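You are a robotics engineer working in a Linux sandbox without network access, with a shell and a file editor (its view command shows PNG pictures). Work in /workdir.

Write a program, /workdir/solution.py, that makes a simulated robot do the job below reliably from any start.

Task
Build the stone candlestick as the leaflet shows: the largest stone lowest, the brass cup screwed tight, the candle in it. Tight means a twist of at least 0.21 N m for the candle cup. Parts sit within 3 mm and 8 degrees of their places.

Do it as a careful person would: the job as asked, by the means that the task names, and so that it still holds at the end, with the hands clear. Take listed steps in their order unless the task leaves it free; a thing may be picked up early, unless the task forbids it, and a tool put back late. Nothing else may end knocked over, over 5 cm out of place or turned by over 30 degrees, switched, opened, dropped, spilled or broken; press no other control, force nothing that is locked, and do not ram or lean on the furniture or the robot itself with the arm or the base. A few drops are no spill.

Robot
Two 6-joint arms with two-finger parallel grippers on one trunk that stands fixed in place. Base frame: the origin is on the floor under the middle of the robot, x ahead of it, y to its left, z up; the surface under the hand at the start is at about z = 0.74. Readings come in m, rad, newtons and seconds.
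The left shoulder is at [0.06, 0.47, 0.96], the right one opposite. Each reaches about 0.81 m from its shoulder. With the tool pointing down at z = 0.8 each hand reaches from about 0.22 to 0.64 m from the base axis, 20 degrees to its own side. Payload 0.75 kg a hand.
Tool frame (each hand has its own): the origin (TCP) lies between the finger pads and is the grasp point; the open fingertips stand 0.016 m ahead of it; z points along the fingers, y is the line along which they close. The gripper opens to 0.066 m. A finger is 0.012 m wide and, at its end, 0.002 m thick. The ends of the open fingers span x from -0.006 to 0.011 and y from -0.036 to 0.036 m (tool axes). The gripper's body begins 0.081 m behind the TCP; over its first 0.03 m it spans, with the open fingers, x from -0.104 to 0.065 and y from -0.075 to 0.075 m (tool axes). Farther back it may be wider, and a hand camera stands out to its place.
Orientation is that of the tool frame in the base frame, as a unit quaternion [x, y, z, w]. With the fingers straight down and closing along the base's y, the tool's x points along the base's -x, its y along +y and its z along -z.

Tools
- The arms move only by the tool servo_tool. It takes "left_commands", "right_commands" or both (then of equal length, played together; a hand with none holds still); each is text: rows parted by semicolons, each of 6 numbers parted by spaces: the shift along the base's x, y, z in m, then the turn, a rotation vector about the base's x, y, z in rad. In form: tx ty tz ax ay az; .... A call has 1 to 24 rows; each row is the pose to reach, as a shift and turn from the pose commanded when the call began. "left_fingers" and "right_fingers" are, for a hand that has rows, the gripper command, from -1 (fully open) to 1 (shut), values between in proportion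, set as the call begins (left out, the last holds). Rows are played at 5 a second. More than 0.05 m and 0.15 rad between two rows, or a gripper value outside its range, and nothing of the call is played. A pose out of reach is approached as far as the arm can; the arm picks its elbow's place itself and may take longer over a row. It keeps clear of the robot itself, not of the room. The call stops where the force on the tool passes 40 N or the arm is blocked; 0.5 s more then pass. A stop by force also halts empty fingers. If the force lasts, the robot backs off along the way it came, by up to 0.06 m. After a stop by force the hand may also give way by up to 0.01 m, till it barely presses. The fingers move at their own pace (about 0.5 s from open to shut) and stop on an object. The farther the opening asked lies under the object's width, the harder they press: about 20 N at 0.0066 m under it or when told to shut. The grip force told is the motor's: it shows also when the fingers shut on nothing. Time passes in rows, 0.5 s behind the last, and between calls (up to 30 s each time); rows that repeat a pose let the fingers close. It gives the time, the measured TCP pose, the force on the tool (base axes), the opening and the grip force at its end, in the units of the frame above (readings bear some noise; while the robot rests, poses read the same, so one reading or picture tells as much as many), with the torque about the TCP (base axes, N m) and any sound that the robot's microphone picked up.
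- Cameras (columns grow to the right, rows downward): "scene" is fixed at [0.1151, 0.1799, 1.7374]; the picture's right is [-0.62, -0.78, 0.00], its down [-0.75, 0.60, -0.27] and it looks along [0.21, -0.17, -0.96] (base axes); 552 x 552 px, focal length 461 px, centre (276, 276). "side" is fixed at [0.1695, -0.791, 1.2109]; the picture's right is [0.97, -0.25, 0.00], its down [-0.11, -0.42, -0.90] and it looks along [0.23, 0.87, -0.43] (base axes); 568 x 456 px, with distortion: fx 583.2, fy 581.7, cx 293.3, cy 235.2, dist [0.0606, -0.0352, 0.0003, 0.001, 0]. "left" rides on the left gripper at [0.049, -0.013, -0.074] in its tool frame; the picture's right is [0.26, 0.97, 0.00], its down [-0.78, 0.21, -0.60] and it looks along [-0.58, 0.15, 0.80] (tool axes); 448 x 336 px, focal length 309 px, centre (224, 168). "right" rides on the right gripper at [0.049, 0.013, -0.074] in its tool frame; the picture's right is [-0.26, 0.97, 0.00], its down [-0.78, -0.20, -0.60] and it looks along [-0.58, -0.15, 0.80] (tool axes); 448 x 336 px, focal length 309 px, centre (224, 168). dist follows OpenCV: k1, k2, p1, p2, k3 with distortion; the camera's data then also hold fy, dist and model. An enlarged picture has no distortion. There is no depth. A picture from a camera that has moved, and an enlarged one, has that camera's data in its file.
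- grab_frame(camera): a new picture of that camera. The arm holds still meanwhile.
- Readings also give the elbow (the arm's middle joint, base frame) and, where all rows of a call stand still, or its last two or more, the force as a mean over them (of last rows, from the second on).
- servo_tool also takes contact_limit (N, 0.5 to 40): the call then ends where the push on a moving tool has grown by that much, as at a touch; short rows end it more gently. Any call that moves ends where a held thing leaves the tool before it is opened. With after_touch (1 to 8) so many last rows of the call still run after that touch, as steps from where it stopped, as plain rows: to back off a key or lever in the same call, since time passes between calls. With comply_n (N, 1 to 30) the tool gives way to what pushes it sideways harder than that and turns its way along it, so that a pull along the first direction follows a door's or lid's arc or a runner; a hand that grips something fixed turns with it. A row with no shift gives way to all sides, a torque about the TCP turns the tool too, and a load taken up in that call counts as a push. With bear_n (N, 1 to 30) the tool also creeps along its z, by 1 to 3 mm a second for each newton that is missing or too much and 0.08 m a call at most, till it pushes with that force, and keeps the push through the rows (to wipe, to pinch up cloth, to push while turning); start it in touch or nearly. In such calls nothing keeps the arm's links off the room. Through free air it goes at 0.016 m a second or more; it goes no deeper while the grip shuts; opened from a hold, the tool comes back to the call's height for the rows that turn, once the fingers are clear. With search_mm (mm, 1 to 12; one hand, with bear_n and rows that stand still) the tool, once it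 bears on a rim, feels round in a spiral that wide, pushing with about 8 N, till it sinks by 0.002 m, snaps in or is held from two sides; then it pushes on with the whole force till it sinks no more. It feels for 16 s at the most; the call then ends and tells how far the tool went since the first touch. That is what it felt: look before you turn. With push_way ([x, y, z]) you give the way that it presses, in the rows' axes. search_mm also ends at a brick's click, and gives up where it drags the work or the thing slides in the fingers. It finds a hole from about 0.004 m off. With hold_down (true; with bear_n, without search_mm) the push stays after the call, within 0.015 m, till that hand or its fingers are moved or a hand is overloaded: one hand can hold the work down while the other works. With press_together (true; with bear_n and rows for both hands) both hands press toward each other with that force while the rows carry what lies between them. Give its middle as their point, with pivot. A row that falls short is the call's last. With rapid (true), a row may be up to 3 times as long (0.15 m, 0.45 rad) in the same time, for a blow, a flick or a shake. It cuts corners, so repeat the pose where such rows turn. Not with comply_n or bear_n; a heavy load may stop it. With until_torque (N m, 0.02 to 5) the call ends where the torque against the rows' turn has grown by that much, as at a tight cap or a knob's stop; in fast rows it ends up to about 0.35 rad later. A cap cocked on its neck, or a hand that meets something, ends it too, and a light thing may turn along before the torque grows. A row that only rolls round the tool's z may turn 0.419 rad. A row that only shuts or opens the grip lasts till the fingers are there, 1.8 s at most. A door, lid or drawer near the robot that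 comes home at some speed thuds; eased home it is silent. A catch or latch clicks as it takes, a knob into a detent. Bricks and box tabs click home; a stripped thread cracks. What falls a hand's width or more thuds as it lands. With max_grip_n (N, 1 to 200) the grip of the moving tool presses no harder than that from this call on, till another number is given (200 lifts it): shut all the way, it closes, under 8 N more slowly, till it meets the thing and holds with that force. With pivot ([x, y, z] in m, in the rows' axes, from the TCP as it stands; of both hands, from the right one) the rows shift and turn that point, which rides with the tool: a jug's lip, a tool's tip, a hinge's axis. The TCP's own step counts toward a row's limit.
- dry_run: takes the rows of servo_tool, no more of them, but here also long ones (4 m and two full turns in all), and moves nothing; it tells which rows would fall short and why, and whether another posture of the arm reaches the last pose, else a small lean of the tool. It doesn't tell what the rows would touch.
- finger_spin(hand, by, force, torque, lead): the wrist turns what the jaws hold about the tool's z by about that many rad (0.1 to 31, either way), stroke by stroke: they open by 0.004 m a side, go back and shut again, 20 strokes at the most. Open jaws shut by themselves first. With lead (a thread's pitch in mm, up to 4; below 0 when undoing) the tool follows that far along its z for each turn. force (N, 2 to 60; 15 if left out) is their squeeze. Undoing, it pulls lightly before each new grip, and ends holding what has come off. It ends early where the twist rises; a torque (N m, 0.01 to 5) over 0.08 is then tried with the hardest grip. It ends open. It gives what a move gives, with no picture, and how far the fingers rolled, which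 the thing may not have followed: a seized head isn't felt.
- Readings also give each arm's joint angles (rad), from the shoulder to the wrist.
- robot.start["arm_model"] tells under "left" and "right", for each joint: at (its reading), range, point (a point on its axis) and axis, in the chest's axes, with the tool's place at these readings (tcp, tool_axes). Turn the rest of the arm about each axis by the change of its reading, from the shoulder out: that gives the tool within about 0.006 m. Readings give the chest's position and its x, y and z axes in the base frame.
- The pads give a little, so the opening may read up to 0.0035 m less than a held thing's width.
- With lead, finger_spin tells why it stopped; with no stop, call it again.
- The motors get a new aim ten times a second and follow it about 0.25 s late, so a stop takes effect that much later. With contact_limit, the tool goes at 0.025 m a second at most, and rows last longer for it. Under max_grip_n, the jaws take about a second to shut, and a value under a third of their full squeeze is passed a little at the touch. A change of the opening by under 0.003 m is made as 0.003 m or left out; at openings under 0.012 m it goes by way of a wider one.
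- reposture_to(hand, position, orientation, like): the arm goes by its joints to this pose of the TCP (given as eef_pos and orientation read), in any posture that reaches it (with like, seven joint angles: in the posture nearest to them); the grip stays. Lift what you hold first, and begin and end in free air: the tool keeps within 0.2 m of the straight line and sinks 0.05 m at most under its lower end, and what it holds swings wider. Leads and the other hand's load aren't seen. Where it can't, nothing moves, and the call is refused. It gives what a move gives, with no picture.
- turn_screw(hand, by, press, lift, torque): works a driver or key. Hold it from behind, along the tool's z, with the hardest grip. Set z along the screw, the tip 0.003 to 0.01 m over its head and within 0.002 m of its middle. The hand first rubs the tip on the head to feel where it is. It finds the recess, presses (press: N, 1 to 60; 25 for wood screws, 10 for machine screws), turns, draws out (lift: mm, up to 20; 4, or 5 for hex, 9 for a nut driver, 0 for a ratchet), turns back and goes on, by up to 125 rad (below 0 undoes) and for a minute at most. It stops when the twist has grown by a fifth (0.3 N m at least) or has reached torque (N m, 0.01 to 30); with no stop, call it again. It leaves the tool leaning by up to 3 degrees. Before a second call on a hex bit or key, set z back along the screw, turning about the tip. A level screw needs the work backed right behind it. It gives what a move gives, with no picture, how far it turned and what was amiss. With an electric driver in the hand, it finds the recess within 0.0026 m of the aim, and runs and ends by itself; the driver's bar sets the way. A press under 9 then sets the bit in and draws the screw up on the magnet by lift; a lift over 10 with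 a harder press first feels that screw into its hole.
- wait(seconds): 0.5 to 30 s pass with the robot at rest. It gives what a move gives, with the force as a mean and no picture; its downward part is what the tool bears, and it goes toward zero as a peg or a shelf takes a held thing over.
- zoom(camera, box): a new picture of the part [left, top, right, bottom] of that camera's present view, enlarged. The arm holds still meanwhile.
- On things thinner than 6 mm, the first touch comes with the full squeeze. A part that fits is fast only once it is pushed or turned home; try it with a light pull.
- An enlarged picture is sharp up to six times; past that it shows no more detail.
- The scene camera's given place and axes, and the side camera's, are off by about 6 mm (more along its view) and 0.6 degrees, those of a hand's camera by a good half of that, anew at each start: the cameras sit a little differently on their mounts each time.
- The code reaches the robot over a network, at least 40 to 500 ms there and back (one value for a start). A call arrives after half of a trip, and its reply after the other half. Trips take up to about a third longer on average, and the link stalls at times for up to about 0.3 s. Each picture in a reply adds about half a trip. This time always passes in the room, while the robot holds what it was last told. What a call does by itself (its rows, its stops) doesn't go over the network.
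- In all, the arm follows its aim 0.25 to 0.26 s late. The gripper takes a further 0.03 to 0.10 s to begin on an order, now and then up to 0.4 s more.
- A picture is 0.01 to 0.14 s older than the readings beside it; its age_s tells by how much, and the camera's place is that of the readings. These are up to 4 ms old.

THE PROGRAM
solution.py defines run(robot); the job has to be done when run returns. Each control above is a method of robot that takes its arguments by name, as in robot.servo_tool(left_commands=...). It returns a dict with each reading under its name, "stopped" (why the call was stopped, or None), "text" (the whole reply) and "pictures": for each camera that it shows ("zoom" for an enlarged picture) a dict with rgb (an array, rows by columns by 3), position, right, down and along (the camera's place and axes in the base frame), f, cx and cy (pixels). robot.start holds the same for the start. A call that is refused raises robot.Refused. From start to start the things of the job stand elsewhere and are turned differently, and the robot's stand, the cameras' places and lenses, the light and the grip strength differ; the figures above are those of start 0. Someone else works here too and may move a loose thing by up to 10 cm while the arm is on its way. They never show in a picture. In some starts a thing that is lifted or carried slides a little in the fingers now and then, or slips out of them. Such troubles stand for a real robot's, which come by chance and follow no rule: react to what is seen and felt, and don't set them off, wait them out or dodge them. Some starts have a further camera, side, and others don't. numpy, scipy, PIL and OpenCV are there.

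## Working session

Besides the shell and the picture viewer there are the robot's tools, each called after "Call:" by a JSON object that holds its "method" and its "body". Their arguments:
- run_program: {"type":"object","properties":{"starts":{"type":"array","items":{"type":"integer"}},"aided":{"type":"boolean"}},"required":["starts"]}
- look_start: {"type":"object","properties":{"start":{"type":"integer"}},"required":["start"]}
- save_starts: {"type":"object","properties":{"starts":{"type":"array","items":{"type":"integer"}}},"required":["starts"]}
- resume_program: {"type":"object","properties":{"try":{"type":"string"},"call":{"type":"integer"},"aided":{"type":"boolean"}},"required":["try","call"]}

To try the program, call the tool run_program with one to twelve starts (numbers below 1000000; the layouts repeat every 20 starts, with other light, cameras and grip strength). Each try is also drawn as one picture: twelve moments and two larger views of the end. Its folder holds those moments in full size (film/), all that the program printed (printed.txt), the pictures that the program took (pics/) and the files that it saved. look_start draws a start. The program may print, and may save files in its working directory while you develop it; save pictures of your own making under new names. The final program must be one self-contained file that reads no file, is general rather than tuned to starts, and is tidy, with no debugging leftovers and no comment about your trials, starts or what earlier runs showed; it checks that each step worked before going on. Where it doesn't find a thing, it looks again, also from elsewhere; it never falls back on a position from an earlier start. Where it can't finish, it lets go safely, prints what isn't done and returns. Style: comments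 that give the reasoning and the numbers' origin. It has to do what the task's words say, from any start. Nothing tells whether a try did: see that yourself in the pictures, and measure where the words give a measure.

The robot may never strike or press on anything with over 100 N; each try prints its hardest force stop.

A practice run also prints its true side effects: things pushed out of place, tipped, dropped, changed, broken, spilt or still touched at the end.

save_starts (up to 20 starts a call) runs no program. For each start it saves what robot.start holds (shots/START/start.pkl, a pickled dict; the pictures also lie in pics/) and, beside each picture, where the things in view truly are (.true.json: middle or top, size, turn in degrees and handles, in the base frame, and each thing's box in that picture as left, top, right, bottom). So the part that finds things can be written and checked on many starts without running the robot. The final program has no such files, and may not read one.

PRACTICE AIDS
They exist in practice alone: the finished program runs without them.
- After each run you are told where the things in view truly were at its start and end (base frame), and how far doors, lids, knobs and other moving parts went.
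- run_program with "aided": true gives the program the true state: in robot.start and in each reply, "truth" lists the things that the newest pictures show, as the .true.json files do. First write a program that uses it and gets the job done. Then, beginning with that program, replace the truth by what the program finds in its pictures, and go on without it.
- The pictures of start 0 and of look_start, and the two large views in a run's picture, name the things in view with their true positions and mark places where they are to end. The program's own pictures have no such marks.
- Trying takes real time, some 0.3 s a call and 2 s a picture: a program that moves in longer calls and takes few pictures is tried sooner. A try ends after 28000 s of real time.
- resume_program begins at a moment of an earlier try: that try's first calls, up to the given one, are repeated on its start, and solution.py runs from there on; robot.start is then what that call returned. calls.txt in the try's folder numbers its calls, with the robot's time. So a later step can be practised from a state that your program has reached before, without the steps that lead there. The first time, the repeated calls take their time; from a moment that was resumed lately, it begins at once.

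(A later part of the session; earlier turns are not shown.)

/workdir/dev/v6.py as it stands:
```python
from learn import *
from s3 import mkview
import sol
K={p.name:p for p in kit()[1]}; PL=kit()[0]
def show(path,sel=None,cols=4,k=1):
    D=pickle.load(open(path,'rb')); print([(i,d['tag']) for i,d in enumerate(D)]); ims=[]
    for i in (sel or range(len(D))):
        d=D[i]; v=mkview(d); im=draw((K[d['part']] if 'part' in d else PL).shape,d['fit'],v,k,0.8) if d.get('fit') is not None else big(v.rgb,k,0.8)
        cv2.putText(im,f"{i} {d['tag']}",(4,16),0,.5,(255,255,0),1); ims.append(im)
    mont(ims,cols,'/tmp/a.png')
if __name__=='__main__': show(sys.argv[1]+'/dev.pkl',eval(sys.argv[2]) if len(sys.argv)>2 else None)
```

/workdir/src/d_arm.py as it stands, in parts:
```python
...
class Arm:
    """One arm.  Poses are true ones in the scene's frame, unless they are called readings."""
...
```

```bash
cd /workdir
for n in 4 5 3 0 8 16 12 2 9; do echo "-- $n"; grep TRIAL runs/017_start$n/trace.txt | cut -d' ' -f3- | sed 's/ stone//; s/mid \[\] //; s/more None//' | cut -c1-170; done
```

```text
-- 4
grey mode 3 hover [-1.6 2.4] 4.2 mid [2.1] hand 1.3 foot [3.1 -4.7 2.7] slip [-0.2 0. -0.9] mm [0.1 13. -1. ] deg more [3.1 -4.9 2.3]
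grey mode 0 hover [1.5 -3.1] 5.2 hand 2.3 foot [-1.6 -4.2 2.7] slip [0.8 2.5 -0.3] mm [-2.9 4.1 -11.9] deg 
-- 5
grey mode 3 hover [0.1 -0.9] 4.5 mid [-10.] hand -20.7 foot [-2. 1.1 -19.7] slip [1.2 0. -1.6] mm [0.6 -0.2 -1.8] deg 
grey mode 0 hover [-0.2 -0.2] 4.8 hand -18.8 foot [-0.7 -0.1 -18.3] slip [0.3 -0. -0.7] mm [-0.2 0.3 -0.3] deg 
grey mode 1 hover [0.3 -0.8] 10.1 hand 1.9 foot [-0.5 -3.8 3. ] slip [-0.6 0.5 0. ] mm [3.4 23.6 2.7] deg more [1.2 -5.1 1.9]
grey mode 2 hover [1.6 -1.4] 6.1 mid [-5.9] hand -17.7 foot [-3.4 2.6 -16.4] slip [1.6 -0.4 -2.4] mm [-0.1 0.7 -2.2] deg 
grey mode 3 hover [0.7 0.7] 4.7 mid [-8.2] hand -19.6 foot [-3.3 2.3 -17.7] slip [1.3 -0.5 -2.8] mm [-0.3 1.3 -1.3] deg 
grey mode 0 hover [0.5 -0.3] 2.3 hand -16.8 foot [-2.3 1.8 -15.9] slip [0.9 -0.3 -2.3] mm [-0.3 1.5 -0.6] deg 
grey mode 1 hover [-0.1 -0.3] 13.4 hand 1.9 foot [-1.7 -2.1 4.4] slip [3.9 -1.4 -6. ] mm [0.3 10.2 -6.5] deg more [-2.7 -2.2 5.1]
grey mode 2 hover [-0.4 -1. ] 4.0 mid [3.2] hand 2.8 foot [2.7 -5.8 2.4] slip [1.4 2.8 -0.3] mm [-2.1 5.5 -15.3] deg 
-- 3
white mode 0 hover [-1.1 0.7] 3.9 hand -17.8 foot [-2.7 1.7 -15.9] slip [0.9 -0.2 -2.3] mm [1.4 2.9 -1.6] deg 
white mode 1 hover [0.4 -0.9] 6.3 hand -11.2 foot [-2.4 3. -8.9] slip [0.7 -0.2 -2. ] mm [0.6 2.4 -2.6] deg more [-1.9 1.6 -14.1]
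white mode 2 hover [-1.7 -0.7] 4.7 mid [0.1] hand -0.9 foot [-0.4 -2.6 3.1] slip [3.6 -0.5 -7.9] mm [0.1 9.9 -6.5] deg more [-1.8 -1.4 3.9]
white mode 3 hover [0.2 0. ] 4.5 mid [-9.] hand -19.9 foot [-0.9 2.2 -19.1] slip [0. 0.8 -0.6] mm [-3.6 -1.7 1.7] deg 
white mode 0 hover [-0.6 -0.2] 4.5 hand 1.0 foot [1.3 -3.2 -0.6] slip [1.1 0.2 1.7] mm [0.2 14.3 1.2] deg 
white mode 1 hover [1.2 -1.2] 1.1 hand -14.3 foot [-2.7 1.8 -14.6] slip [0.2 0.3 0.3] mm [-0.5 7. -2.1] deg 
white mode 2 hover [0. 0.] 2.9 mid [-6.] hand -16.8 foot [-3.1 1.4 -14.4] slip [1.3 -0.3 -2.9] mm [1.5 0.6 -2.8] deg 
white mode 3 hover [1.3 1.9] 5.8 mid [-7.2] hand -18.1 foot [-2.5 0.6 -18.1] slip [1. -0.5 -0.1] mm [-0.3 -0.3 1. ] deg 
white mode 0 hover [0.6 -0.4] 4.2 hand -18.6 foot [-4.3 2.8 -15.6] slip [2.3 -0.6 -3.7] mm [1.6 3.2 -4.2] deg 
white mode 1 hover [1.2 0.7] 4.3 hand -17.6 foot [-3.8 2. -16.4] slip [0.9 -0.6 -1.4] mm [3.8 5. -0.9] deg 
white mode 2 hover [0.8 -1. ] 12.6 mid [-0.1] hand -17.5 foot [-4.1 2.5 -16.2] slip [2.4 -0.6 -2.4] mm [0.7 0.4 -0.9] deg 
white mode 3 hover [0.1 -0.5] 10.0 mid [-4.9] hand -17.2 foot [-4. 2.5 -17.5] slip [2.2 -0.3 -0.5] mm [-0.4 2.4 1.2] deg 
white mode 0 hover [1.3 -0.1] 2.4 hand -15.8 foot [-3.6 2.7 -13.7] slip [1.2 -0.2 -2.5] mm [1.2 2.8 -2.1] deg 
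white mode 1 hover [0.6 -0.4] 3.9 hand -18.4 foot [-3.6 2.3 -17.4] slip [2. 0.2 -1.5] mm [-0.2 4.8 -1.4] deg 
white mode 2 hover [-1.4 -0.8] 8.1 mid [-0.2] hand -6.5 foot [-1.3 -0.4 -7.3] slip [1.6 -0.4 0.3] mm [0.6 12.2 1.7] deg 
-- 0
white mode 0 hover [-0.7 1.8] 3.6 hand -0.1 foot [3.1 -2. 1. ] slip [3.7 -1. -7.8] mm [0.1 12. -2.7] deg more [0. 0.8 3.2]
white mode 1 hover [-0.3 -0.3] 6.6 hand -0.3 foot [0.5 -2.6 1.1] slip [3.2 -1.2 -6.7] mm [-0.6 10.6 -0.6] deg more [-2.3 -1.1 2.7]
white mode 2 hover [-0.1 -0.7] 3.6 mid [2.2] hand 0.5 foot [-0.4 -3.7 -1. ] slip [2.5 -1.1 0.2] mm [0.9 14.4 1.7] deg 
white mode 3 hover [0.5 -1.1] 3.3 mid [-4.6] hand -11.8 foot [-2. 4. -11.6] slip [0.4 -0. -0.2] mm [0.3 6.7 0.4] deg more [-0.8 3. -16.2]
white mode 0 hover [-0.3 -0.5] 5.4 hand 0.6 foot [-1.4 -8. 3.1] slip [-1.5 -3.6 -2.3] mm [6.9 9.5 4.9] deg 
-- 8
red mode 3 hover [0.4 -1.7] 2.6 mid [-8.3] hand -18.3 foot [-2.3 1.7 -17.7] slip [1. -0. -1.3] mm [0.4 -0.3 -1.4] deg 
red mode 0 hover [-0. 0.3] 4.5 hand -17.3 foot [-2.6 1.5 -16.5] slip [0.9 -0.1 -1.5] mm [0.2 0.2 -1.5] deg 
red mode 1 hover [0.7 0. ] 6.1 hand -19.0 foot [-3.1 2.3 -18. ] slip [0.9 -0.1 -2. ] mm [0.3 0.6 -1.6] deg 
red mode 2 hover [-0.2 -1.2] 4.0 mid [-6.8] hand -18.4 foot [-2. 1. -17.3] slip [1. -0.1 -1.8] mm [0.4 0.2 -1.4] deg 
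red mode 3 hover [0.5 0.1] 4.0 mid [-7.6] hand -18.7 foot [-2.8 3.1 -17.6] slip [1.1 -0.2 -1.8] mm [0.2 0.2 -1.5] deg 
red mode 0 hover [0.2 -0.9] 10.9 hand -10.7 foot [-1.6 4.2 -10.6] slip [2.9 3.1 -1.5] mm [-4.6 14.6 -22.9] deg 
-- 16
red mode 3 hover [0.3 -2.2] 3.1 mid [-9.4] hand -19.9 foot [-2.2 1.7 -19.5] slip [0.7 -0.2 -1.1] mm [-0. 0.6 -0.4] deg 
red mode 0 hover [1. -0.8] 8.9 hand -4.5 foot [-2.1 0.4 -4.6] slip [0.6 -0.2 -0.9] mm [0. 0.5 -0.6] deg more [-2.4 1. -10.9]
red mode 1 hover [0.3 1.3] 4.1 hand -18.0 foot [-1.7 1.2 -17.4] slip [0.9 -0.1 -1.1] mm [0.3 0.1 -1. ] deg 
red mode 2 hover [-1.2 0. ] 14.7 mid [-1.4] hand -9.3 foot [-0.7 -0.1 -9.7] slip [0.7 -0.3 -1.1] mm [-0.1 0.9 -0.6] deg more [-0.9 0.5 -16.4]
red mode 3 hover [-0.4 -1. ] 9.2 mid [-2.6] hand -9.2 foot [-1.7 0. -9. ] slip [0.6 -0.2 -0.8] mm [0.1 0.6 -0.7] deg more [-1.7 -0.1 -12.2]
red mode 0 hover [0.2 -0.8] 7.9 hand -9.4 foot [-1.3 -0.5 -9.4] slip [0.7 -0.2 -0.8] mm [0.2 0.4 -0.8] deg more [-2.1 0.7 -15. ]
red mode 1 hover [0.2 0.7] 4.2 hand -6.3 foot [-2.1 0.2 -6.5] slip [0.6 -0.2 -0.6] mm [0.1 0.4 -0.7] deg more [-1.7 0.4 -9.2]
red mode 2 hover [-1.7 -0. ] 10.3 mid [-2.] hand -16.0 foot [-2.9 2.1 -14.8] slip [1.3 -0.4 -2.1] mm [-1.3 10.7 -3.2] deg 
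red mode 3 hover [-0.8 0.3] 6.3 mid [-8.6] hand -19.4 foot [-2.8 0.5 -19.5] slip [1. -0.2 -1.1] mm [0. 0.7 -1.2] deg 
red mode 0 hover [-0.6 -0.7] 3.4 hand -17.4 foot [-2.3 0.8 -17.2] slip [1.6 0.3 -1.7] mm [1.5 -1.2 -4.1] deg 
red mode 1 hover [0.7 3.2] 3.0 hand 0.5 foot [2. 0.4 0.9] slip [2.2 -0.7 -3.6] mm [-2.4 9.5 -5. ] deg more [0.8 0.9 1.7]
red mode 2 hover [-1. -0.6] 3.9 mid [-9.4] hand -18.0 foot [-1.8 1. -18. ] slip [0.9 -0.2 -1.2] mm [-0. 0.2 -1.1] deg 
red mode 3 hover [-2.4 1.9] 13.9 mid [0.6] hand -2.0 foot [-2.5 1.4 -0.4] slip [1.6 -0.6 -2.8] mm [-1.8 15.7 -4.3] deg 
red mode 0 hover [0.6 -0.5] 4.6 hand -18.1 foot [-5. 1.9 -16.8] slip [2.5 -0.1 -4.4] mm [0.2 0.8 -6.7] deg 
red mode 1 hover [-0.1 0.6] 4.0 hand -18.6 foot [-1.3 0.1 -18.5] slip [0.9 -0. -0.9] mm [0.5 -0.6 -1.1] deg 
red mode 2 hover [0.2 0.3] 7.2 mid [-1.6] hand -7.4 foot [-1. 0.7 -7.3] slip [0.8 -0.2 -0.9] mm [0.1 0.3 -1.2] deg more [-2. 1.2 -10.5]
-- 12
black mode 3 hover [2.4 -0.1] 2.2 mid [-6.5] hand -16.5 foot [-2.5 2.7 -16.4] slip [0.7 0. -1.4] mm [0.3 0.8 -1.9] deg 
black mode 0 hover [-1.2 -0.2] 8.4 hand -17.7 foot [-2.4 1.1 -18. ] slip [0.8 0. -1.5] mm [0.7 1.2 -3. ] deg 
-- 2
collar mode 0 hover [0.3 0.5] 4.0 hand -17.9 foot [0.5 0.1 -17.4] slip [-0.5 -0.2 0.1] mm [-0.3 3.2 0.2] deg 
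collar mode 1 hover [-0.3 1. ] 2.8 hand -2.5 foot [4.3 4.8 -1.8] slip [-0.7 0. -1.6] mm [0.2 15.7 0.1] deg more [4.9 4.7 -2.7]
collar mode 2 hover [-0.7 -0.4] 4.1 mid [-9.2] hand -19.9 foot [-0.2 0. -21.5] slip [0.4 -0.1 1. ] mm [0.1 6.1 -0. ] deg 
collar mode 3 hover [0.8 1.7] 4.0 mid [-7.3] hand -19.3 foot [-0.8 0.8 -20.4] slip [0.3 -0.1 0.9] mm [0.2 -0.2 -0.1] deg 
collar mode 0 hover [0.1 -1.4] 3.6 hand -3.1 foot [0.1 -3.4 -3.5] slip [0.8 -0.2 -1.5] mm [-0.6 19.7 0.3] deg more [1.4 -2.9 -4.1]
collar mode 1 hover [1.3 -0.4] 4.1 hand -16.3 foot [1.5 0.2 -16.6] slip [-0.7 -0.2 1. ] mm [0. -0. -0.] deg 
collar mode 2 hover [-1.7 0.3] 3.5 mid [-6.] hand -19.6 foot [1.7 1.1 -19.4] slip [-1. -0.4 0.7] mm [0.2 2.6 -0.1] deg 
collar mode 3 hover [-0.1 -0.4] 4.5 mid [-1.7] hand -2.6 foot [5.8 4.9 -1.8] slip [-0.9 -0.3 0.1] mm [-0. 5.4 -0. ] deg more [7.2 6.1 -2.1]
collar mode 0 hover [0.4 -0.5] 3.4 hand -15.1 foot [1.8 0.8 -14.9] slip [-1. -0. 1.] mm [0.1 -0.3 -0.1] deg 
collar mode 1 hover [0.2 0.4] 4.9 hand -2.2 foot [5.7 4.2 -1.9] slip [-1.2 -0.1 -0.1] mm [0.3 7.4 -0.2] deg more [7.2 4.9 -2.2]
collar mode 2 hover [0. 0.5] 4.4 mid [-2.4] hand -2.5 foot [1.6 6.3 -1.2] slip [-0.2 -0.1 -1. ] mm [-0.4 3.1 0.4] deg more [2.8 7.1 -1.6]
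collar mode 3 hover [1. 1.6] 2.5 mid [-6.7] hand -16.3 foot [-0.1 1.4 -17.1] slip [0.1 -0.1 0.4] mm [0.2 -0.5 -0.1] deg 
collar mode 0 hover [1.1 -0.7] 11.5 hand -17.5 foot [-1.4 1.1 -17. ] slip [0.5 -0.3 -1. ] mm [1.1 -2. -0.5] deg 
collar mode 1 hover [-0.9 -2. ] 4.8 hand -2.9 foot [0.7 -5.2 -3.2] slip [0.4 -0.1 -1.8] mm [-0.6 15.4 0.2] deg more [0.6 -5.8 -3.9]
collar mode 2 hover [0.1 0.4] 4.3 mid [-9.5] hand -20.1 foot [0.6 0.8 -20.8] slip [0.3 -0.2 0.2] mm [0.1 -0.4 -0.1] deg 
collar mode 3 hover [-0.4 -1.7] 3.5 mid [-2.] hand -2.5 foot [-0.6 -4.5 -3.2] slip [0.1 -0.3 -1. ] mm [0.3 9.5 -0.5] deg more [-0.5 -5.3 -3.4]
-- 9
drip dish mode 2 hover [0.1 -2.4] 3.3 mid [-2.4] hand -18.1 foot [1.6 -0.4 -18.6] slip [-1.6 -0.2 0.6] mm [-1.4 14.7 0.9] deg 
drip dish mode 3 hover [-0.3 -1. ] 3.7 mid [-9.] hand -18.3 foot [0.9 -1. -17.6] slip [0.3 0. -0.9] mm [-0.1 1.1 0.1] deg 
drip dish mode 0 hover [0.5 -0.5] 4.0 hand -17.6 foot [-0.2 -0.4 -17.2] slip [0.3 0.1 -1. ] mm [0.1 -0.3 -0.1] deg 
drip dish mode 1 hover [0.2 -0.8] 4.4 hand -8.1 foot [-2. -1.9 -8.9] slip [5.5 0.8 -2.9] mm [-1. 14. 0.7] deg 
```

```bash
cd /workdir && grep -v "land\|glide" runs/017_start0/trace.txt | sed -n '/take white/,$p' | cut -c1-150 | head -32; python3 dev/v6.py runs/017_start0 "[0]" | cut -c1-900
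```

```text
174  take white stone left cost 10.5 slant 0.0
179   near [0.79 0.77 0.85] [-0.3 -0.7 0.3] mm [0.4 -0. 3.1] deg
184   near [0.78 0.77 0.87 0.81] [-0.1 -0. 0. ] mm [-0.1 -0.2 0.2] deg
184   waist in tool [1.6 0.1 9.4]
186   in hand 0.86 [-0.5 0. 0.5] mm [-0.2 -0. 0.3] deg gap 51.3
189   in hand 0.82 [0. -0. -0.1] mm [-0.3 -0.5 0. ] deg gap 51.3
189  put down white stone [558. 338. 751.] cost 1.5 5
193   in hand 0.76 [0.2 0.4 -1.1] mm [1.2 -0.3 0.1] deg gap 51.3
205   examine white stone [0.75 0.74] [0.4 0.1 -3.1] mm [-0.1 -0.5 0.5] deg
205  take white stone left cost 1.75 slant 26.0
211   near [0.77 0.72 0.9 ] [-0.4 0. 0.2] mm [0.1 0.4 -0.7] deg
217   near [0.77 0.73 0.9 0.72] [-0.4 0.2 0.1] mm [0.1 -0. -0.4] deg
217   waist in tool [3.5 2. 10.2]
219   in hand 0.77 [-0.2 -0.6 0.6] mm [0.3 0.3 0.1] deg gap 51.1
222   in hand 0.73 [-0.6 -0.2 -0. ] mm [-0.8 2. -1.5] deg gap 51.3
229   in hand 0.72 [0.3 -0.6 -0.4] mm [-0.5 0.1 0.4] deg gap 51.3
230   watch 0.92 [0. -0.6 0.4] mm [-0.2 -0. -0. ] deg
230   sight [0.64 0.56] [0.8 -1.5 -1.3] mm [-0.5 -0.2 1. ] deg foot [0.5 -2.7 9.3] lean 1.0
234   in hand 0.7 [-1.4 2. 1.5] mm [7.3 4.4 -2.5] deg gap 51.3
236   in hand 0.67 [-3. 3.6 3.5] mm [2.5 2.7 4.7] deg gap 51.3
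236 TRIAL white stone mode 0 hover [-0.7 1.8] 3.6 mid [] hand -0.1 foot [3.1 -2. 1. ] slip [3.7 -1. -7.8] mm [0.1 12. -2.7] deg more [0. 0.8 3.2]
240   in hand 0.67 [-0.4 0.3 0.4] mm [-0.3 0.1 2.1] deg gap 51.3
242  put down white stone [396. 118. 759.] cost 2.0 4
248   in hand 0.78 [0.5 -2.4 -0.7] mm [-0.5 -0.6 -2.4] deg gap 51.3
261   examine white stone [0.72 0.68] [-0. -7.2 -0.3] mm [-0.7 -2. -4.9] deg
261  take white stone left cost 1.43 slant 26.0
266   near [0.66 0.7 0.86] [0.8 -0.3 -0.7] mm [-0.5 0.4 0.5] deg
270   near [0.67 0.74 0.87 0.77] [0.1 0.7 0.7] mm [0.2 1.1 1.5] deg
270   waist in tool [3.7 0.2 7.7]
272   in hand 0.81 [-0.3 0.7 0.7] mm [-0.1 0.9 1. ] deg gap 51.7
276   in hand 0.73 [0.1 0.7 0.4] mm [0.2 -1. -1.2] deg gap 51.7
283   in hand 0.73 [0. -0.1 -0.3] mm [-0.3 0.3 0.2] deg gap 51.7
[(0, 'exam'), (1, 'exam'), (2, 'near'), (3, 'near'), (4, 'held'), (5, 'held'), (6, 'held'), (7, 'rod'), (8, 'exam'), (9, 'exam'), (10, 'near'), (11, 'near'), (12, 'held'), (13, 'held'), (14, 'held'), (15, 'exam'), (16, 'exam'), (17, 'near'), (18, 'near'), (19, 'held'), (20, 'held'), (21, 'held'), (22, 'side'), (23, 'held'), (24, 'held'), (25, 'held'), (26, 'held'), (27, 'exam'), (28, 'exam'), (29, 'near'), (30, 'near'), (31, 'held'), (32, 'held'), (33, 'held'), (34, 'side'), (35, 'held'), (36, 'held'), (37, 'held'), (38, 'held'), (39, 'side'), (40, 'held'), (41, 'held'), (42, 'held'), (43, 'exam'), (44, 'exam'), (45, 'near'), (46, 'near'), (47, 'held'), (48, 'held'), (49, 'held'), (50, 'side'), (51, 'held'), (52, 'held'), (53, 'held'), (54, 'held'), (55, 'side'), (56, 'held'), (57, 'held')]
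```

```bash
cd /workdir && python3 dev/v6.py runs/017_start0 "[15,18,21,22,23,24,33,34]" >/dev/null
```

```text
(no output)
```

View /tmp/a.png

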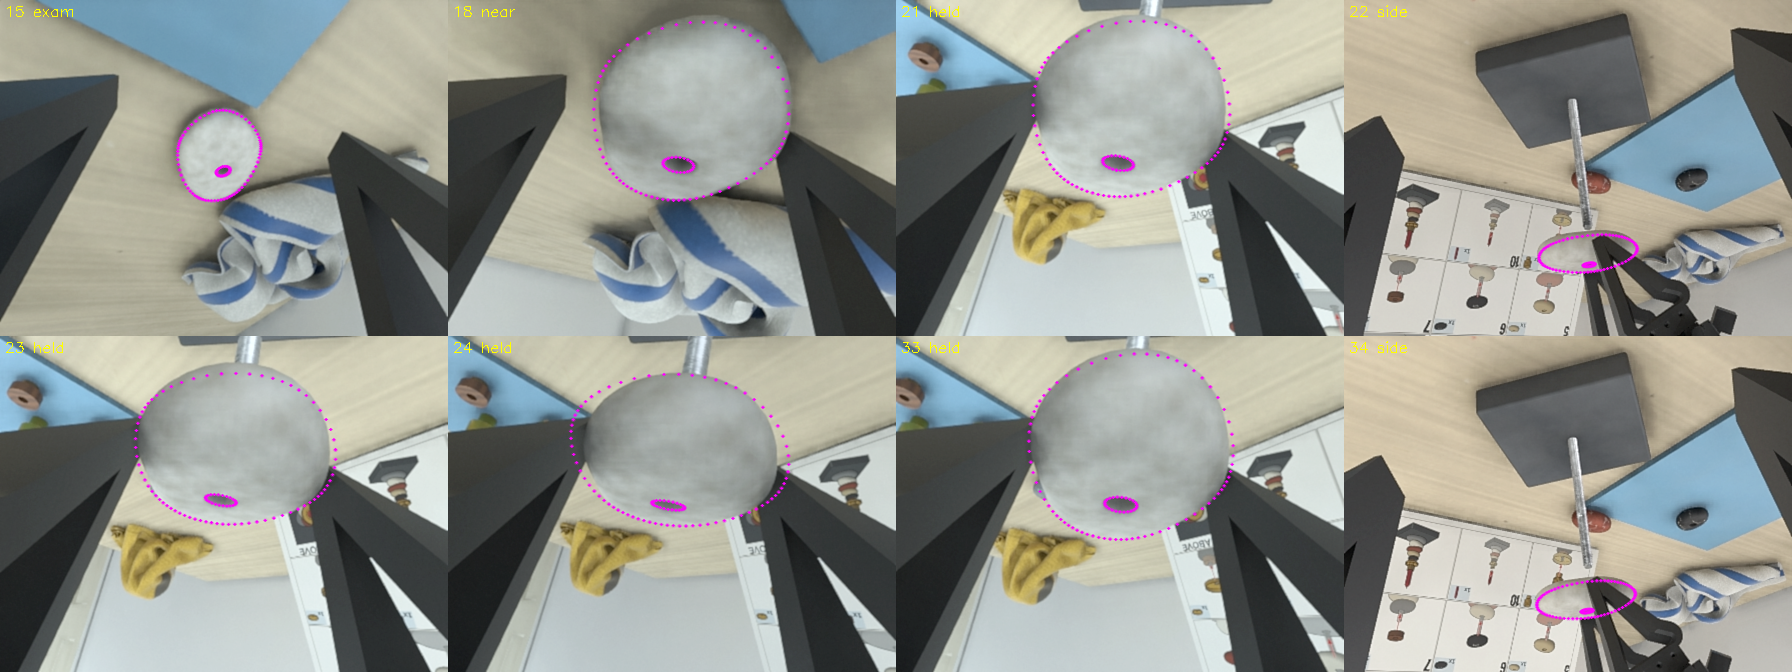

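```bash
cd /workdir && cat dev/s4.py dev/s3.py dev/mkparts.py | cut -c1-260; cat dev/learn.py | cut -c1-220
```

```text
from learn import *
from s3 import mkview,SZ
import glob
D0=pickle.load(open('dev/stoneviews.pkl','rb')); ims=[]; M={}
def learn2(S,groups,reaches,reg=0.03):
    """groups: pose prior doubt views[(view,k)] ; each view gets its own small offset"""
    n=len(POWERS); deg=POWERS.sum(1); nv=sum(len(g['views']) for g in groups)
    for g in groups: g.setdefault('off',[np.zeros(6) for v in g['views']])
    for reach in reaches:
        N=n+4+6*len(groups)+6*nv; H=np.zeros((N,N)); b=np.zeros(N); q=n+4+6*len(groups); allr=[]
        for i,g in enumerate(groups):
            gi=n+4+6*i+np.arange(6); pr=1/np.square(g['doubt']); H[gi,gi]+=pr; b[gi]+=pr*step_between(g['pose'],g['prior']); g['res']=[]
            for j,v in enumerate(g['views']):
                P=nudged(g['pose'],g['off'][j]); eye=carry(inverse(P),v.eye); X,Nl,K=S.outline(eye); R=P[:3,:3]
                A=X@R.T; Nw=Nl@R.T; px,fa,sc=v.sites(A+P[:3,3],Nw); rp=max(2,round(reach/1000*np.median(sc))); o,c=v.edges(px,fa,K,rp); ok=sample(v.open,px)>.99
                Js=np.zeros((len(X),n+4)); m=K==RIM; Js[m,:n]=S.terms(Nl[m]); h=~m; out=unit(X[h]*[1,1,0])
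                Js[h,n]=(Nl[h]*out).sum(1); Js[h,n+1]=Nl[h,2]; Js[h,n+2:]=Nl[h,2:3]*X[h,:2]
                Jp=np.c_[Nw,np.cross(A,Nw)]; J=np.c_[Js,Jp,Jp]; w=np.clip((c-.01)/.03,0,1)*ok/np.maximum(.5/sc,.00012)**2/(1+(o/(rp/3))**2)*g.get('w',1)
                vi=q+np.arange(6); q+=6; idx=np.r_[np.arange(n+4),gi,vi]; H[np.ix_(idx,idx)]+=J.T@(J*w[:,None]); b[idx]+=J.T@(w*o/sc)
                pr=1/np.square(g['slack']); H[vi,vi]+=pr; b[vi]-=pr*g['off'][j]; g['res'].append(np.percentile(np.r_[0,abs((o/sc)[ok&m])],[50,90])*1000)
        pr=1/(reg*np.where(deg<=3,2,1))**2; H[np.arange(n),np.arange(n)]+=pr; b[:n]-=pr*S.factors
        # poles
        for z in (1,-1):
            d=np.array([[0,0,z*1.]]); T=S.terms(d)[0]; w=1/.00015**2; H[:n,:n]+=w*np.outer(T,T); b[:n]+=w*T*(S.half[2]-S.reach(d)[0])
        pm=1/np.array([.001,.002,.1,.1])**2; j=n+np.arange(4); H[j,j]+=pm; b[j[2:]]-=1/.01**2*S.mouth[2:]; H[j[2:],j[2:]]+=1/.01**2
        x=np.linalg.solve(H,b); S.factors=S.factors+x[:n]; S.mouth=S.mouth+x[n:n+4]; q=n+4+6*len(groups)
        for i,g in enumerate(groups):
            g['pose']=nudged(g['pose'],x[n+4+6*i:n+10+6*i])
            for j in range(len(g['views'])): g['off'][j]=g['off'][j]+x[q:q+6]; q+=6
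    print('mouth',S.mouth*[1000,1000,57,57],'ext',1000*S.reach(np.vstack([np.eye(3),-np.eye(3)])))
if __name__=='__main__':
  for k,x in D0.items():
    h=np.array(SZ[k])/2000; S=Stone(h,np.zeros(len(POWERS)),[.0045,h[2]-.001,0,0]); G=[]
    for s,pic,pose,op,t in x:
        if t['tilt']: continue
        v=View(pic,pose); v.open=op.astype(np.float32)
        P=frame([*t['centre'][:2],np.mean(t['foot_top_z'])],turn(z=np.radians(t['yaw'])))
        G.append(dict(views=[v],pose=P,prior=P,doubt=[.002,.002,.0005,.002,.002,.008],slack=[1e-5]*6,s=s,w=.5))
    n0=len(G)
    for s in (14,15):
        L=[d for d in pickle.load(open(f'runs/009_start{s}/dev.pkl','rb')) if d.get('part')==k+' stone']
        if not L or (s==14 and k=='white'): continue
        t=L[0]['truth']; P=L[0]['guess'].copy(); P[:3,:3]=turn(z=np.radians(t['yaw'])); P[2,3]=np.mean(t['foot_top_z']); V=[mkview(d) for d in L]
        f=Fit(S,P,V,[.005,.005,.001,.01,.01,.01],.006)
        G.append(dict(views=V,pose=f.pose,prior=P,doubt=[.005,.005,.001,.004,.004,.008],slack=[.0003]*3+[.002]*3,s=s))
    learn2(S,G,(5,5,4,4,3,3,2.5,2,2,1.5,1,1,.7,.5,.5)); M[k]=S
    print(k,np.median([g['res'][0] for g in G[:n0]],0))
    for g in G[n0:]: print('  ',step_between(g['prior'],g['pose'])*[1000,1000,1000,57,57,57],np.ravel(g['res']),np.abs(g['off']).max(0)*[1000,1000,1000,57,57,57]); ims+=[draw(S,nudged(g['pose'],o),v,2,crop=190) for v,o in zip(g['views'][::2],g['off'][::2])]
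  pickle.dump({k:(S.half,S.factors,S.mouth) for k,S in M.items()},open('dev/stones1.pkl','wb'))
  mont(ims[:15],5,'/tmp/a.png')
from learn import *
import sol
SZ=dict(grey=(86,55,24),white=(75,52,22),red=(66,46,21),tan=(56,42,19),black=(46,37,18))
M0=pickle.load(open('dev/stones0.pkl','rb'))
def mkview(d):
    if 'png' in d: d['pic']['rgb']=cv2.imdecode(d['png'],1)
    v=View(d['pic'],d['pose']); v.open=np.unpackbits(d['open'])[:v.open.size].reshape(v.open.shape).astype(np.float32); v.tool=d['tool']; return v
if __name__=='__main__':
  ims=[]
  for s in (14,15):
    D=pickle.load(open(f'runs/009_start{s}/dev.pkl','rb'))
    for k in SZ:
        L=[d for d in D if d.get('part')==k+' stone']
        if not L or (s==14 and k=='white'): continue
        S=Stone(*M0[k]); V=[mkview(d) for d in L]; t=L[0]['truth']; P0,T0=L[0]['plinth']
        g=L[0]['guess'].copy(); g[:3,:3]=turn(z=np.radians(t['yaw'])); g[2,3]=np.mean(t['foot_top_z'])
        f=Fit(S,g,V,[.005]*3+[.05,.05,.1],.006)
        print(s,k,round(f.match,2),(f.pose[:3,3]-g[:3,3])*1000,np.degrees(step_between(g,f.pose)[3:]))
        for v in V:
            h=Fit(S,f.pose,[v],[.003]*3+[.05]*3,.002); d=step_between(f.pose,h.pose); print('    ',round(h.match,2),d[:3]*1000,np.degrees(d[3:]),'along',(d[:3]@unit(f.pose[:3,3]-v.eye)*1000).round(1), 'el',np.degrees(np.arcsin(unit(v.eye-f.pose[:3,3])[2])).rou
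        ims+=[draw(S,f.pose,v,2,crop=190) for v in V[::2]]
  mont(ims[:15],5,'/tmp/a.png')
import pickle,sys,textwrap,numpy as np
M=pickle.load(open(sys.argv[1],'rb'))
TONE=dict(grey=((-0.27,-0.10,-0.19),(0.15,0.05,0.06)),white=((0.14,-0.06,-0.11),(0.12,0.05,0.05)),red=((-0.68,0.47,0.0),(0.25,0.15,0.08)),tan=((-0.11,0.01,0.03),(0.15,0.05,0.06)),black=((-1.0,-0.08,-0.17),(0.25,0.08,0.08)))
o='''

def kit():
    """The plinth, and the parts in the leaflet's order.  Shapes and tones were measured from pictures of them."""
    def stone(name, tone, spread, half, mouth, factors):
        return Part(name, Stone(half, factors, mouth), tone, spread, half[2] + BOARD_HEIGHT / 2)

    brass = (-0.6, 0.15, 0.75), (0.9, 0.35, 0.3)
    return Part("plinth", Plinth(), (-0.65, -0.10, -0.19), (0.17, 0.06, 0.06), 0.0), [
'''
for k,(h,f,m) in M.items():
    t=lambda v,d:'('+', '.join(f'{round(float(x),d):g}' for x in v)+')'
    o+=f'        stone("{k} stone", {t(TONE[k][0],2)}, {t(TONE[k][1],2)}, {t(h,4)},\n              {t(m,5)[:-1].rsplit(",",2)[0]}, {round(m[2],3):g}, {round(m[3],3):g}),\n'
    o+=textwrap.fill('('+', '.join(str(int(round(x*1000))) for x in f)+')),',118,initial_indent=' '*14,subsequent_indent=' '*15)+'\n'
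o+='''        Part("collar", Turned([(4.35, -5), (13.9, -5), (13.9, 5), (4.35, 5)]),
             (-0.7, 0.22, 0.07), (0.25, 0.1, 0.08), 0.021),
        Part("drip dish", Turned([(4.35, -4.5), (25.3, -4.5), (27, 4.5), (25.3, 4.5), (24.2, -2.4), (4.35, -2.4)]),
             *brass, 0.0205, rise=0.0021),
        Part("cup", Turned([(0, -17), (8.8, -17), (8.8, -4.2), (14.1, -4.2), (14.2, 17), (10.75, 17), (10.75, -3),
                            (0, -3)]), *brass, 0.025, hold=0.006, rise=0.014),
        Part("candle", Turned([(0, -50), (10.45, -50), (10.45, 29), (3.1, 40.2), (0.7, 43), (0.7, 50), (0, 50)],
                              creases=False), (-0.9, 0.95, -0.24), (0.35, 0.25, 0.12), 0.058)]
'''
open('/workdir/src/c_vision2_kit.py','w').write(o)
from data import *
from sol import *
def learn(S,items,reaches,reg=0.03,verbose=True):
    """items: dicts view, pose, prior, doubt; refines S (Stone) and poses jointly"""
    n=len(POWERS); deg=POWERS.sum(1)
    for reach in reaches:
        N=n+4+6*len(items); H=np.zeros((N,N)); b=np.zeros(N); res=[]; hres=[]
        for i,it in enumerate(items):
            v=it['view']; P=it['pose']; eye=carry(inverse(P),v.eye); X,Nl,K=S.outline(eye); R=P[:3,:3]
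            A=X@R.T; Nw=Nl@R.T; px,fa,sc=v.sites(A+P[:3,3],Nw); o,c=v.edges(px,fa,K,reach*it.get('k',1)); ok=sample(v.open,px)>.99
            Js=np.zeros((len(X),n+4)); m=K==RIM; Js[m,:n]=S.terms(Nl[m]); h=~m; out=unit(X[h]*[1,1,0])
            Js[h,n]=(Nl[h]*out).sum(1); Js[h,n+1]=Nl[h,2]; Js[h,n+2:]=Nl[h,2:3]*X[h,:2]
            J=np.c_[Js,Nw,np.cross(A,Nw)]; w=np.clip((c-.01)/.03,0,1)*ok*(sc/.4/it.get('k',1))**2/(1+(o/it.get('k',1)/(reach/3))**2)
            idx=np.r_[np.arange(n+4),n+4+6*i+np.arange(6)]; H[np.ix_(idx,idx)]+=J.T@(J*w[:,None]); b[idx]+=J.T@(w*o/sc)
            j=idx[-6:]; pr=1/np.square(it['doubt']); H[j,j]+=pr; b[j]+=pr*step_between(P,it['prior']); res.append((o/sc)[ok&m]); hres.append((o/sc)[ok&h]); it['res']=np.median(abs(res[-1]))*1000
        pr=1/(reg*np.where(deg<=3,2,1))**2; H[np.arange(n),np.arange(n)]+=pr; b[:n]-=pr*S.factors
        pm=1/np.array([.001,.002,.1,.1])**2; j=n+np.arange(4); H[j,j]+=pm
        x=np.linalg.solve(H,b); S.factors=S.factors+x[:n]; S.mouth=S.mouth+x[n:n+4]
        for i,it in enumerate(items): it['pose']=nudged(it['pose'],x[n+4+6*i:n+10+6*i])
    if verbose: print('res mm',np.percentile(abs(np.concatenate(res)),[50,90])*1000,np.percentile(abs(np.concatenate(hres)),[50,90])*1000,'mouth',S.mouth*[1000,1000,57,57],'ext',1000*S.reach(np.vstack([np.eye(3),-np.eye(
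def draw(S,P,v,k=1,gamma=0.7,crop=None):
    im=big(v.rgb,k,gamma); X,N,K=S.outline(carry(inverse(P),v.eye)); uv=v.pixels(carry(P,X)); dots(im,uv,(255,0,255),k)
    if crop:
        c=(v.pixels(P[:3,3])*k).astype(int); im=cv2.copyMakeBorder(im,crop,crop,crop,crop,0); c=np.clip(c,0,[im.shape[1]-2*crop,im.shape[0]-2*crop]); im=im[c[1]:c[1]+2*crop,c[0]:c[0]+2*crop]
    return im
def learn_turned(sec,creases,items,reaches,free):
    sec=np.array(sec,float); n=sec.size
    for reach in reaches:
        S=Turned(sec,creases); N=n+6*len(items); H=np.zeros((N,N)); b=np.zeros(N); res=[]
        for i,it in enumerate(items):
            v=it['view']; P=it['pose']; X,Nl,K=S.outline(carry(inverse(P),v.eye)); R=P[:3,:3]
            A=X@R.T; Nw=Nl@R.T; px,fa,sc=v.sites(A+P[:3,3],Nw); o,c=v.edges(px,fa,K,reach); ok=sample(v.open,px)>.99
            rz=np.c_[norm(X[:,:2]),X[:,2]]; d=norm(rz[:,None]-S.section[None]); j=d.argmin(1); on=d.min(1)<1e-6
            Js=np.zeros((len(X),n)); r=np.arange(len(X)); Js[r,2*j]=(Nl*unit(X*[1,1,0])).sum(1)*(on|(abs(Nl[:,2])<.05)); Js[r,2*j+1]=Nl[:,2]*on
            J=np.c_[Js,Nw,np.cross(A,Nw)]; w=np.clip((c-.01)/.03,0,1)*ok*(sc/.4)**2/(1+(o/(reach/3))**2)
            idx=np.r_[np.arange(n),n+6*i+np.arange(6)]; H[np.ix_(idx,idx)]+=J.T@(J*w[:,None]); b[idx]+=J.T@(w*o/sc)
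            j=idx[-6:]; pr=1/np.square(it['doubt']); H[j,j]+=pr; b[j]+=pr*step_between(P,it['prior']); res.append((o/sc)[ok])
        H[np.arange(n),np.arange(n)]+=1/np.where(np.ravel(free),.0005,1e-6)**2
        x=np.linalg.solve(H,b); sec=sec+1000*x[:n].reshape(-1,2)
        for i,it in enumerate(items): it['pose']=nudged(it['pose'],x[n+6*i:n+6+6*i])
    print(np.percentile(abs(np.concatenate(res)),[50,90])*1000,sec.round(2).tolist()); return Turned(sec,creases)
```

```bash
cd /workdir && tail -32 runs/017_start6/trace.txt | grep -v "^  \|Traceback" | cut -c1-170; echo; grep -v "^  " runs/017_start14/trace.txt | tail -12 | cut -c1-170; echo;  grep -v "^  " runs/017_start15/trace.txt | tail -6 | cut -c1-170; python3 dev/v6.py runs/017_start6 "[-4,-3,-2,-1]" >/dev/null
```

```text
266   waist in tool [4.1 -0.6 11.6]
268   in hand 0.9 [-1.8 -0.5 0.8] mm [-1. 1.5 3.5] deg gap 36.3
271   in hand 0.91 [-0.4 -0. 0.2] mm [-0.2 0.2 0.5] deg gap 36.3
277    land [-0.2 0.4 -0.7]
278   in hand 0.87 [0.1 -0.2 -0.2] mm [-0.1 -0.3 -0.3] deg gap 36.3
279   watch 0.88 [0.4 0.6 0.4] mm [0.1 -0.1 -0. ] deg
279   sight [0.81 0.87] [1.5 -1.8 -1.6] mm [-0. -1.6 -1.6] deg foot [1.9 -2.2 9.7] lean 2.0
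280    land [0.7 0.8 -1.7]
281    land [0.4 -0.5 1.3]
283   in hand 0.57 [1.2 0.3 -1.4] mm [9. 9.9 19.1] deg gap 36.4
283 TRIAL black stone mode 0 hover [-1.5 -1.7] 5.3 mid [] hand -1.6 foot [1.6 -6.5 -2.6] slip [0.3 1.1 1.5] mm [-6.3 12.9 -18.4] deg more None
287   in hand 0.65 [-0.6 1.1 1. ] mm [4.5 2.9 5.3] deg gap 36.4
288  put down black stone [418. 140. 757.] cost 1.8 4
294   in hand 0.72 [-1.1 -1. -2.6] mm [-17.5 39.2 -12.4] deg gap 36.4
296   [stopped: stopped in row 3 (left hand): the force on the tool passed its limit at 40 N (the readings are from after the stop); the commanded pose is now the mea]
<run_path>.Trouble: the left hand met something on its way


245   examine grey stone [0.55 0.62] [5. -6. 0.8] mm [-5.8 -3.9 1.1] deg
245  take grey stone left cost 1.49 slant 26.0
252   near [0.76 0.87 0.92] [1.2 -4.3 0.5] mm [5.1 3.5 0.1] deg
253    land [1.3 1.1 3. ]
254    land [-0.8 -0.3 -0.5]
257   near [0.74 0.87 0.94 0.84] [-0. -0.1 -0.1] mm [-0.1 0.3 0.1] deg
257   waist in tool [3.2 0.7 8.2]
259   in hand 0.8 [-0.5 1.3 0.8] mm [0.3 1.1 1.8] deg gap 54.4
261   [stopped: stopped in row 8 (left hand): the held thing left the tool; the commanded pose is now the measured one]
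261 Traceback (most recent call last):
<run_path>.Trouble: the grey stone is not in the fingers


8 spot [380. -40.] ['red stone']
34 gauge left [1.79 1.71 2.73 1.31 1.08 1.78] [-0.75 0.3 -0.72 3.03 0.38 -1.37]
41   examine red stone [0.97 0.08] [-0.3 -1.1 2.9] mm [-1.2 0.3 1.6] deg
41 Traceback (most recent call last):
<run_path>.Trouble: the red stone is not where it was
```

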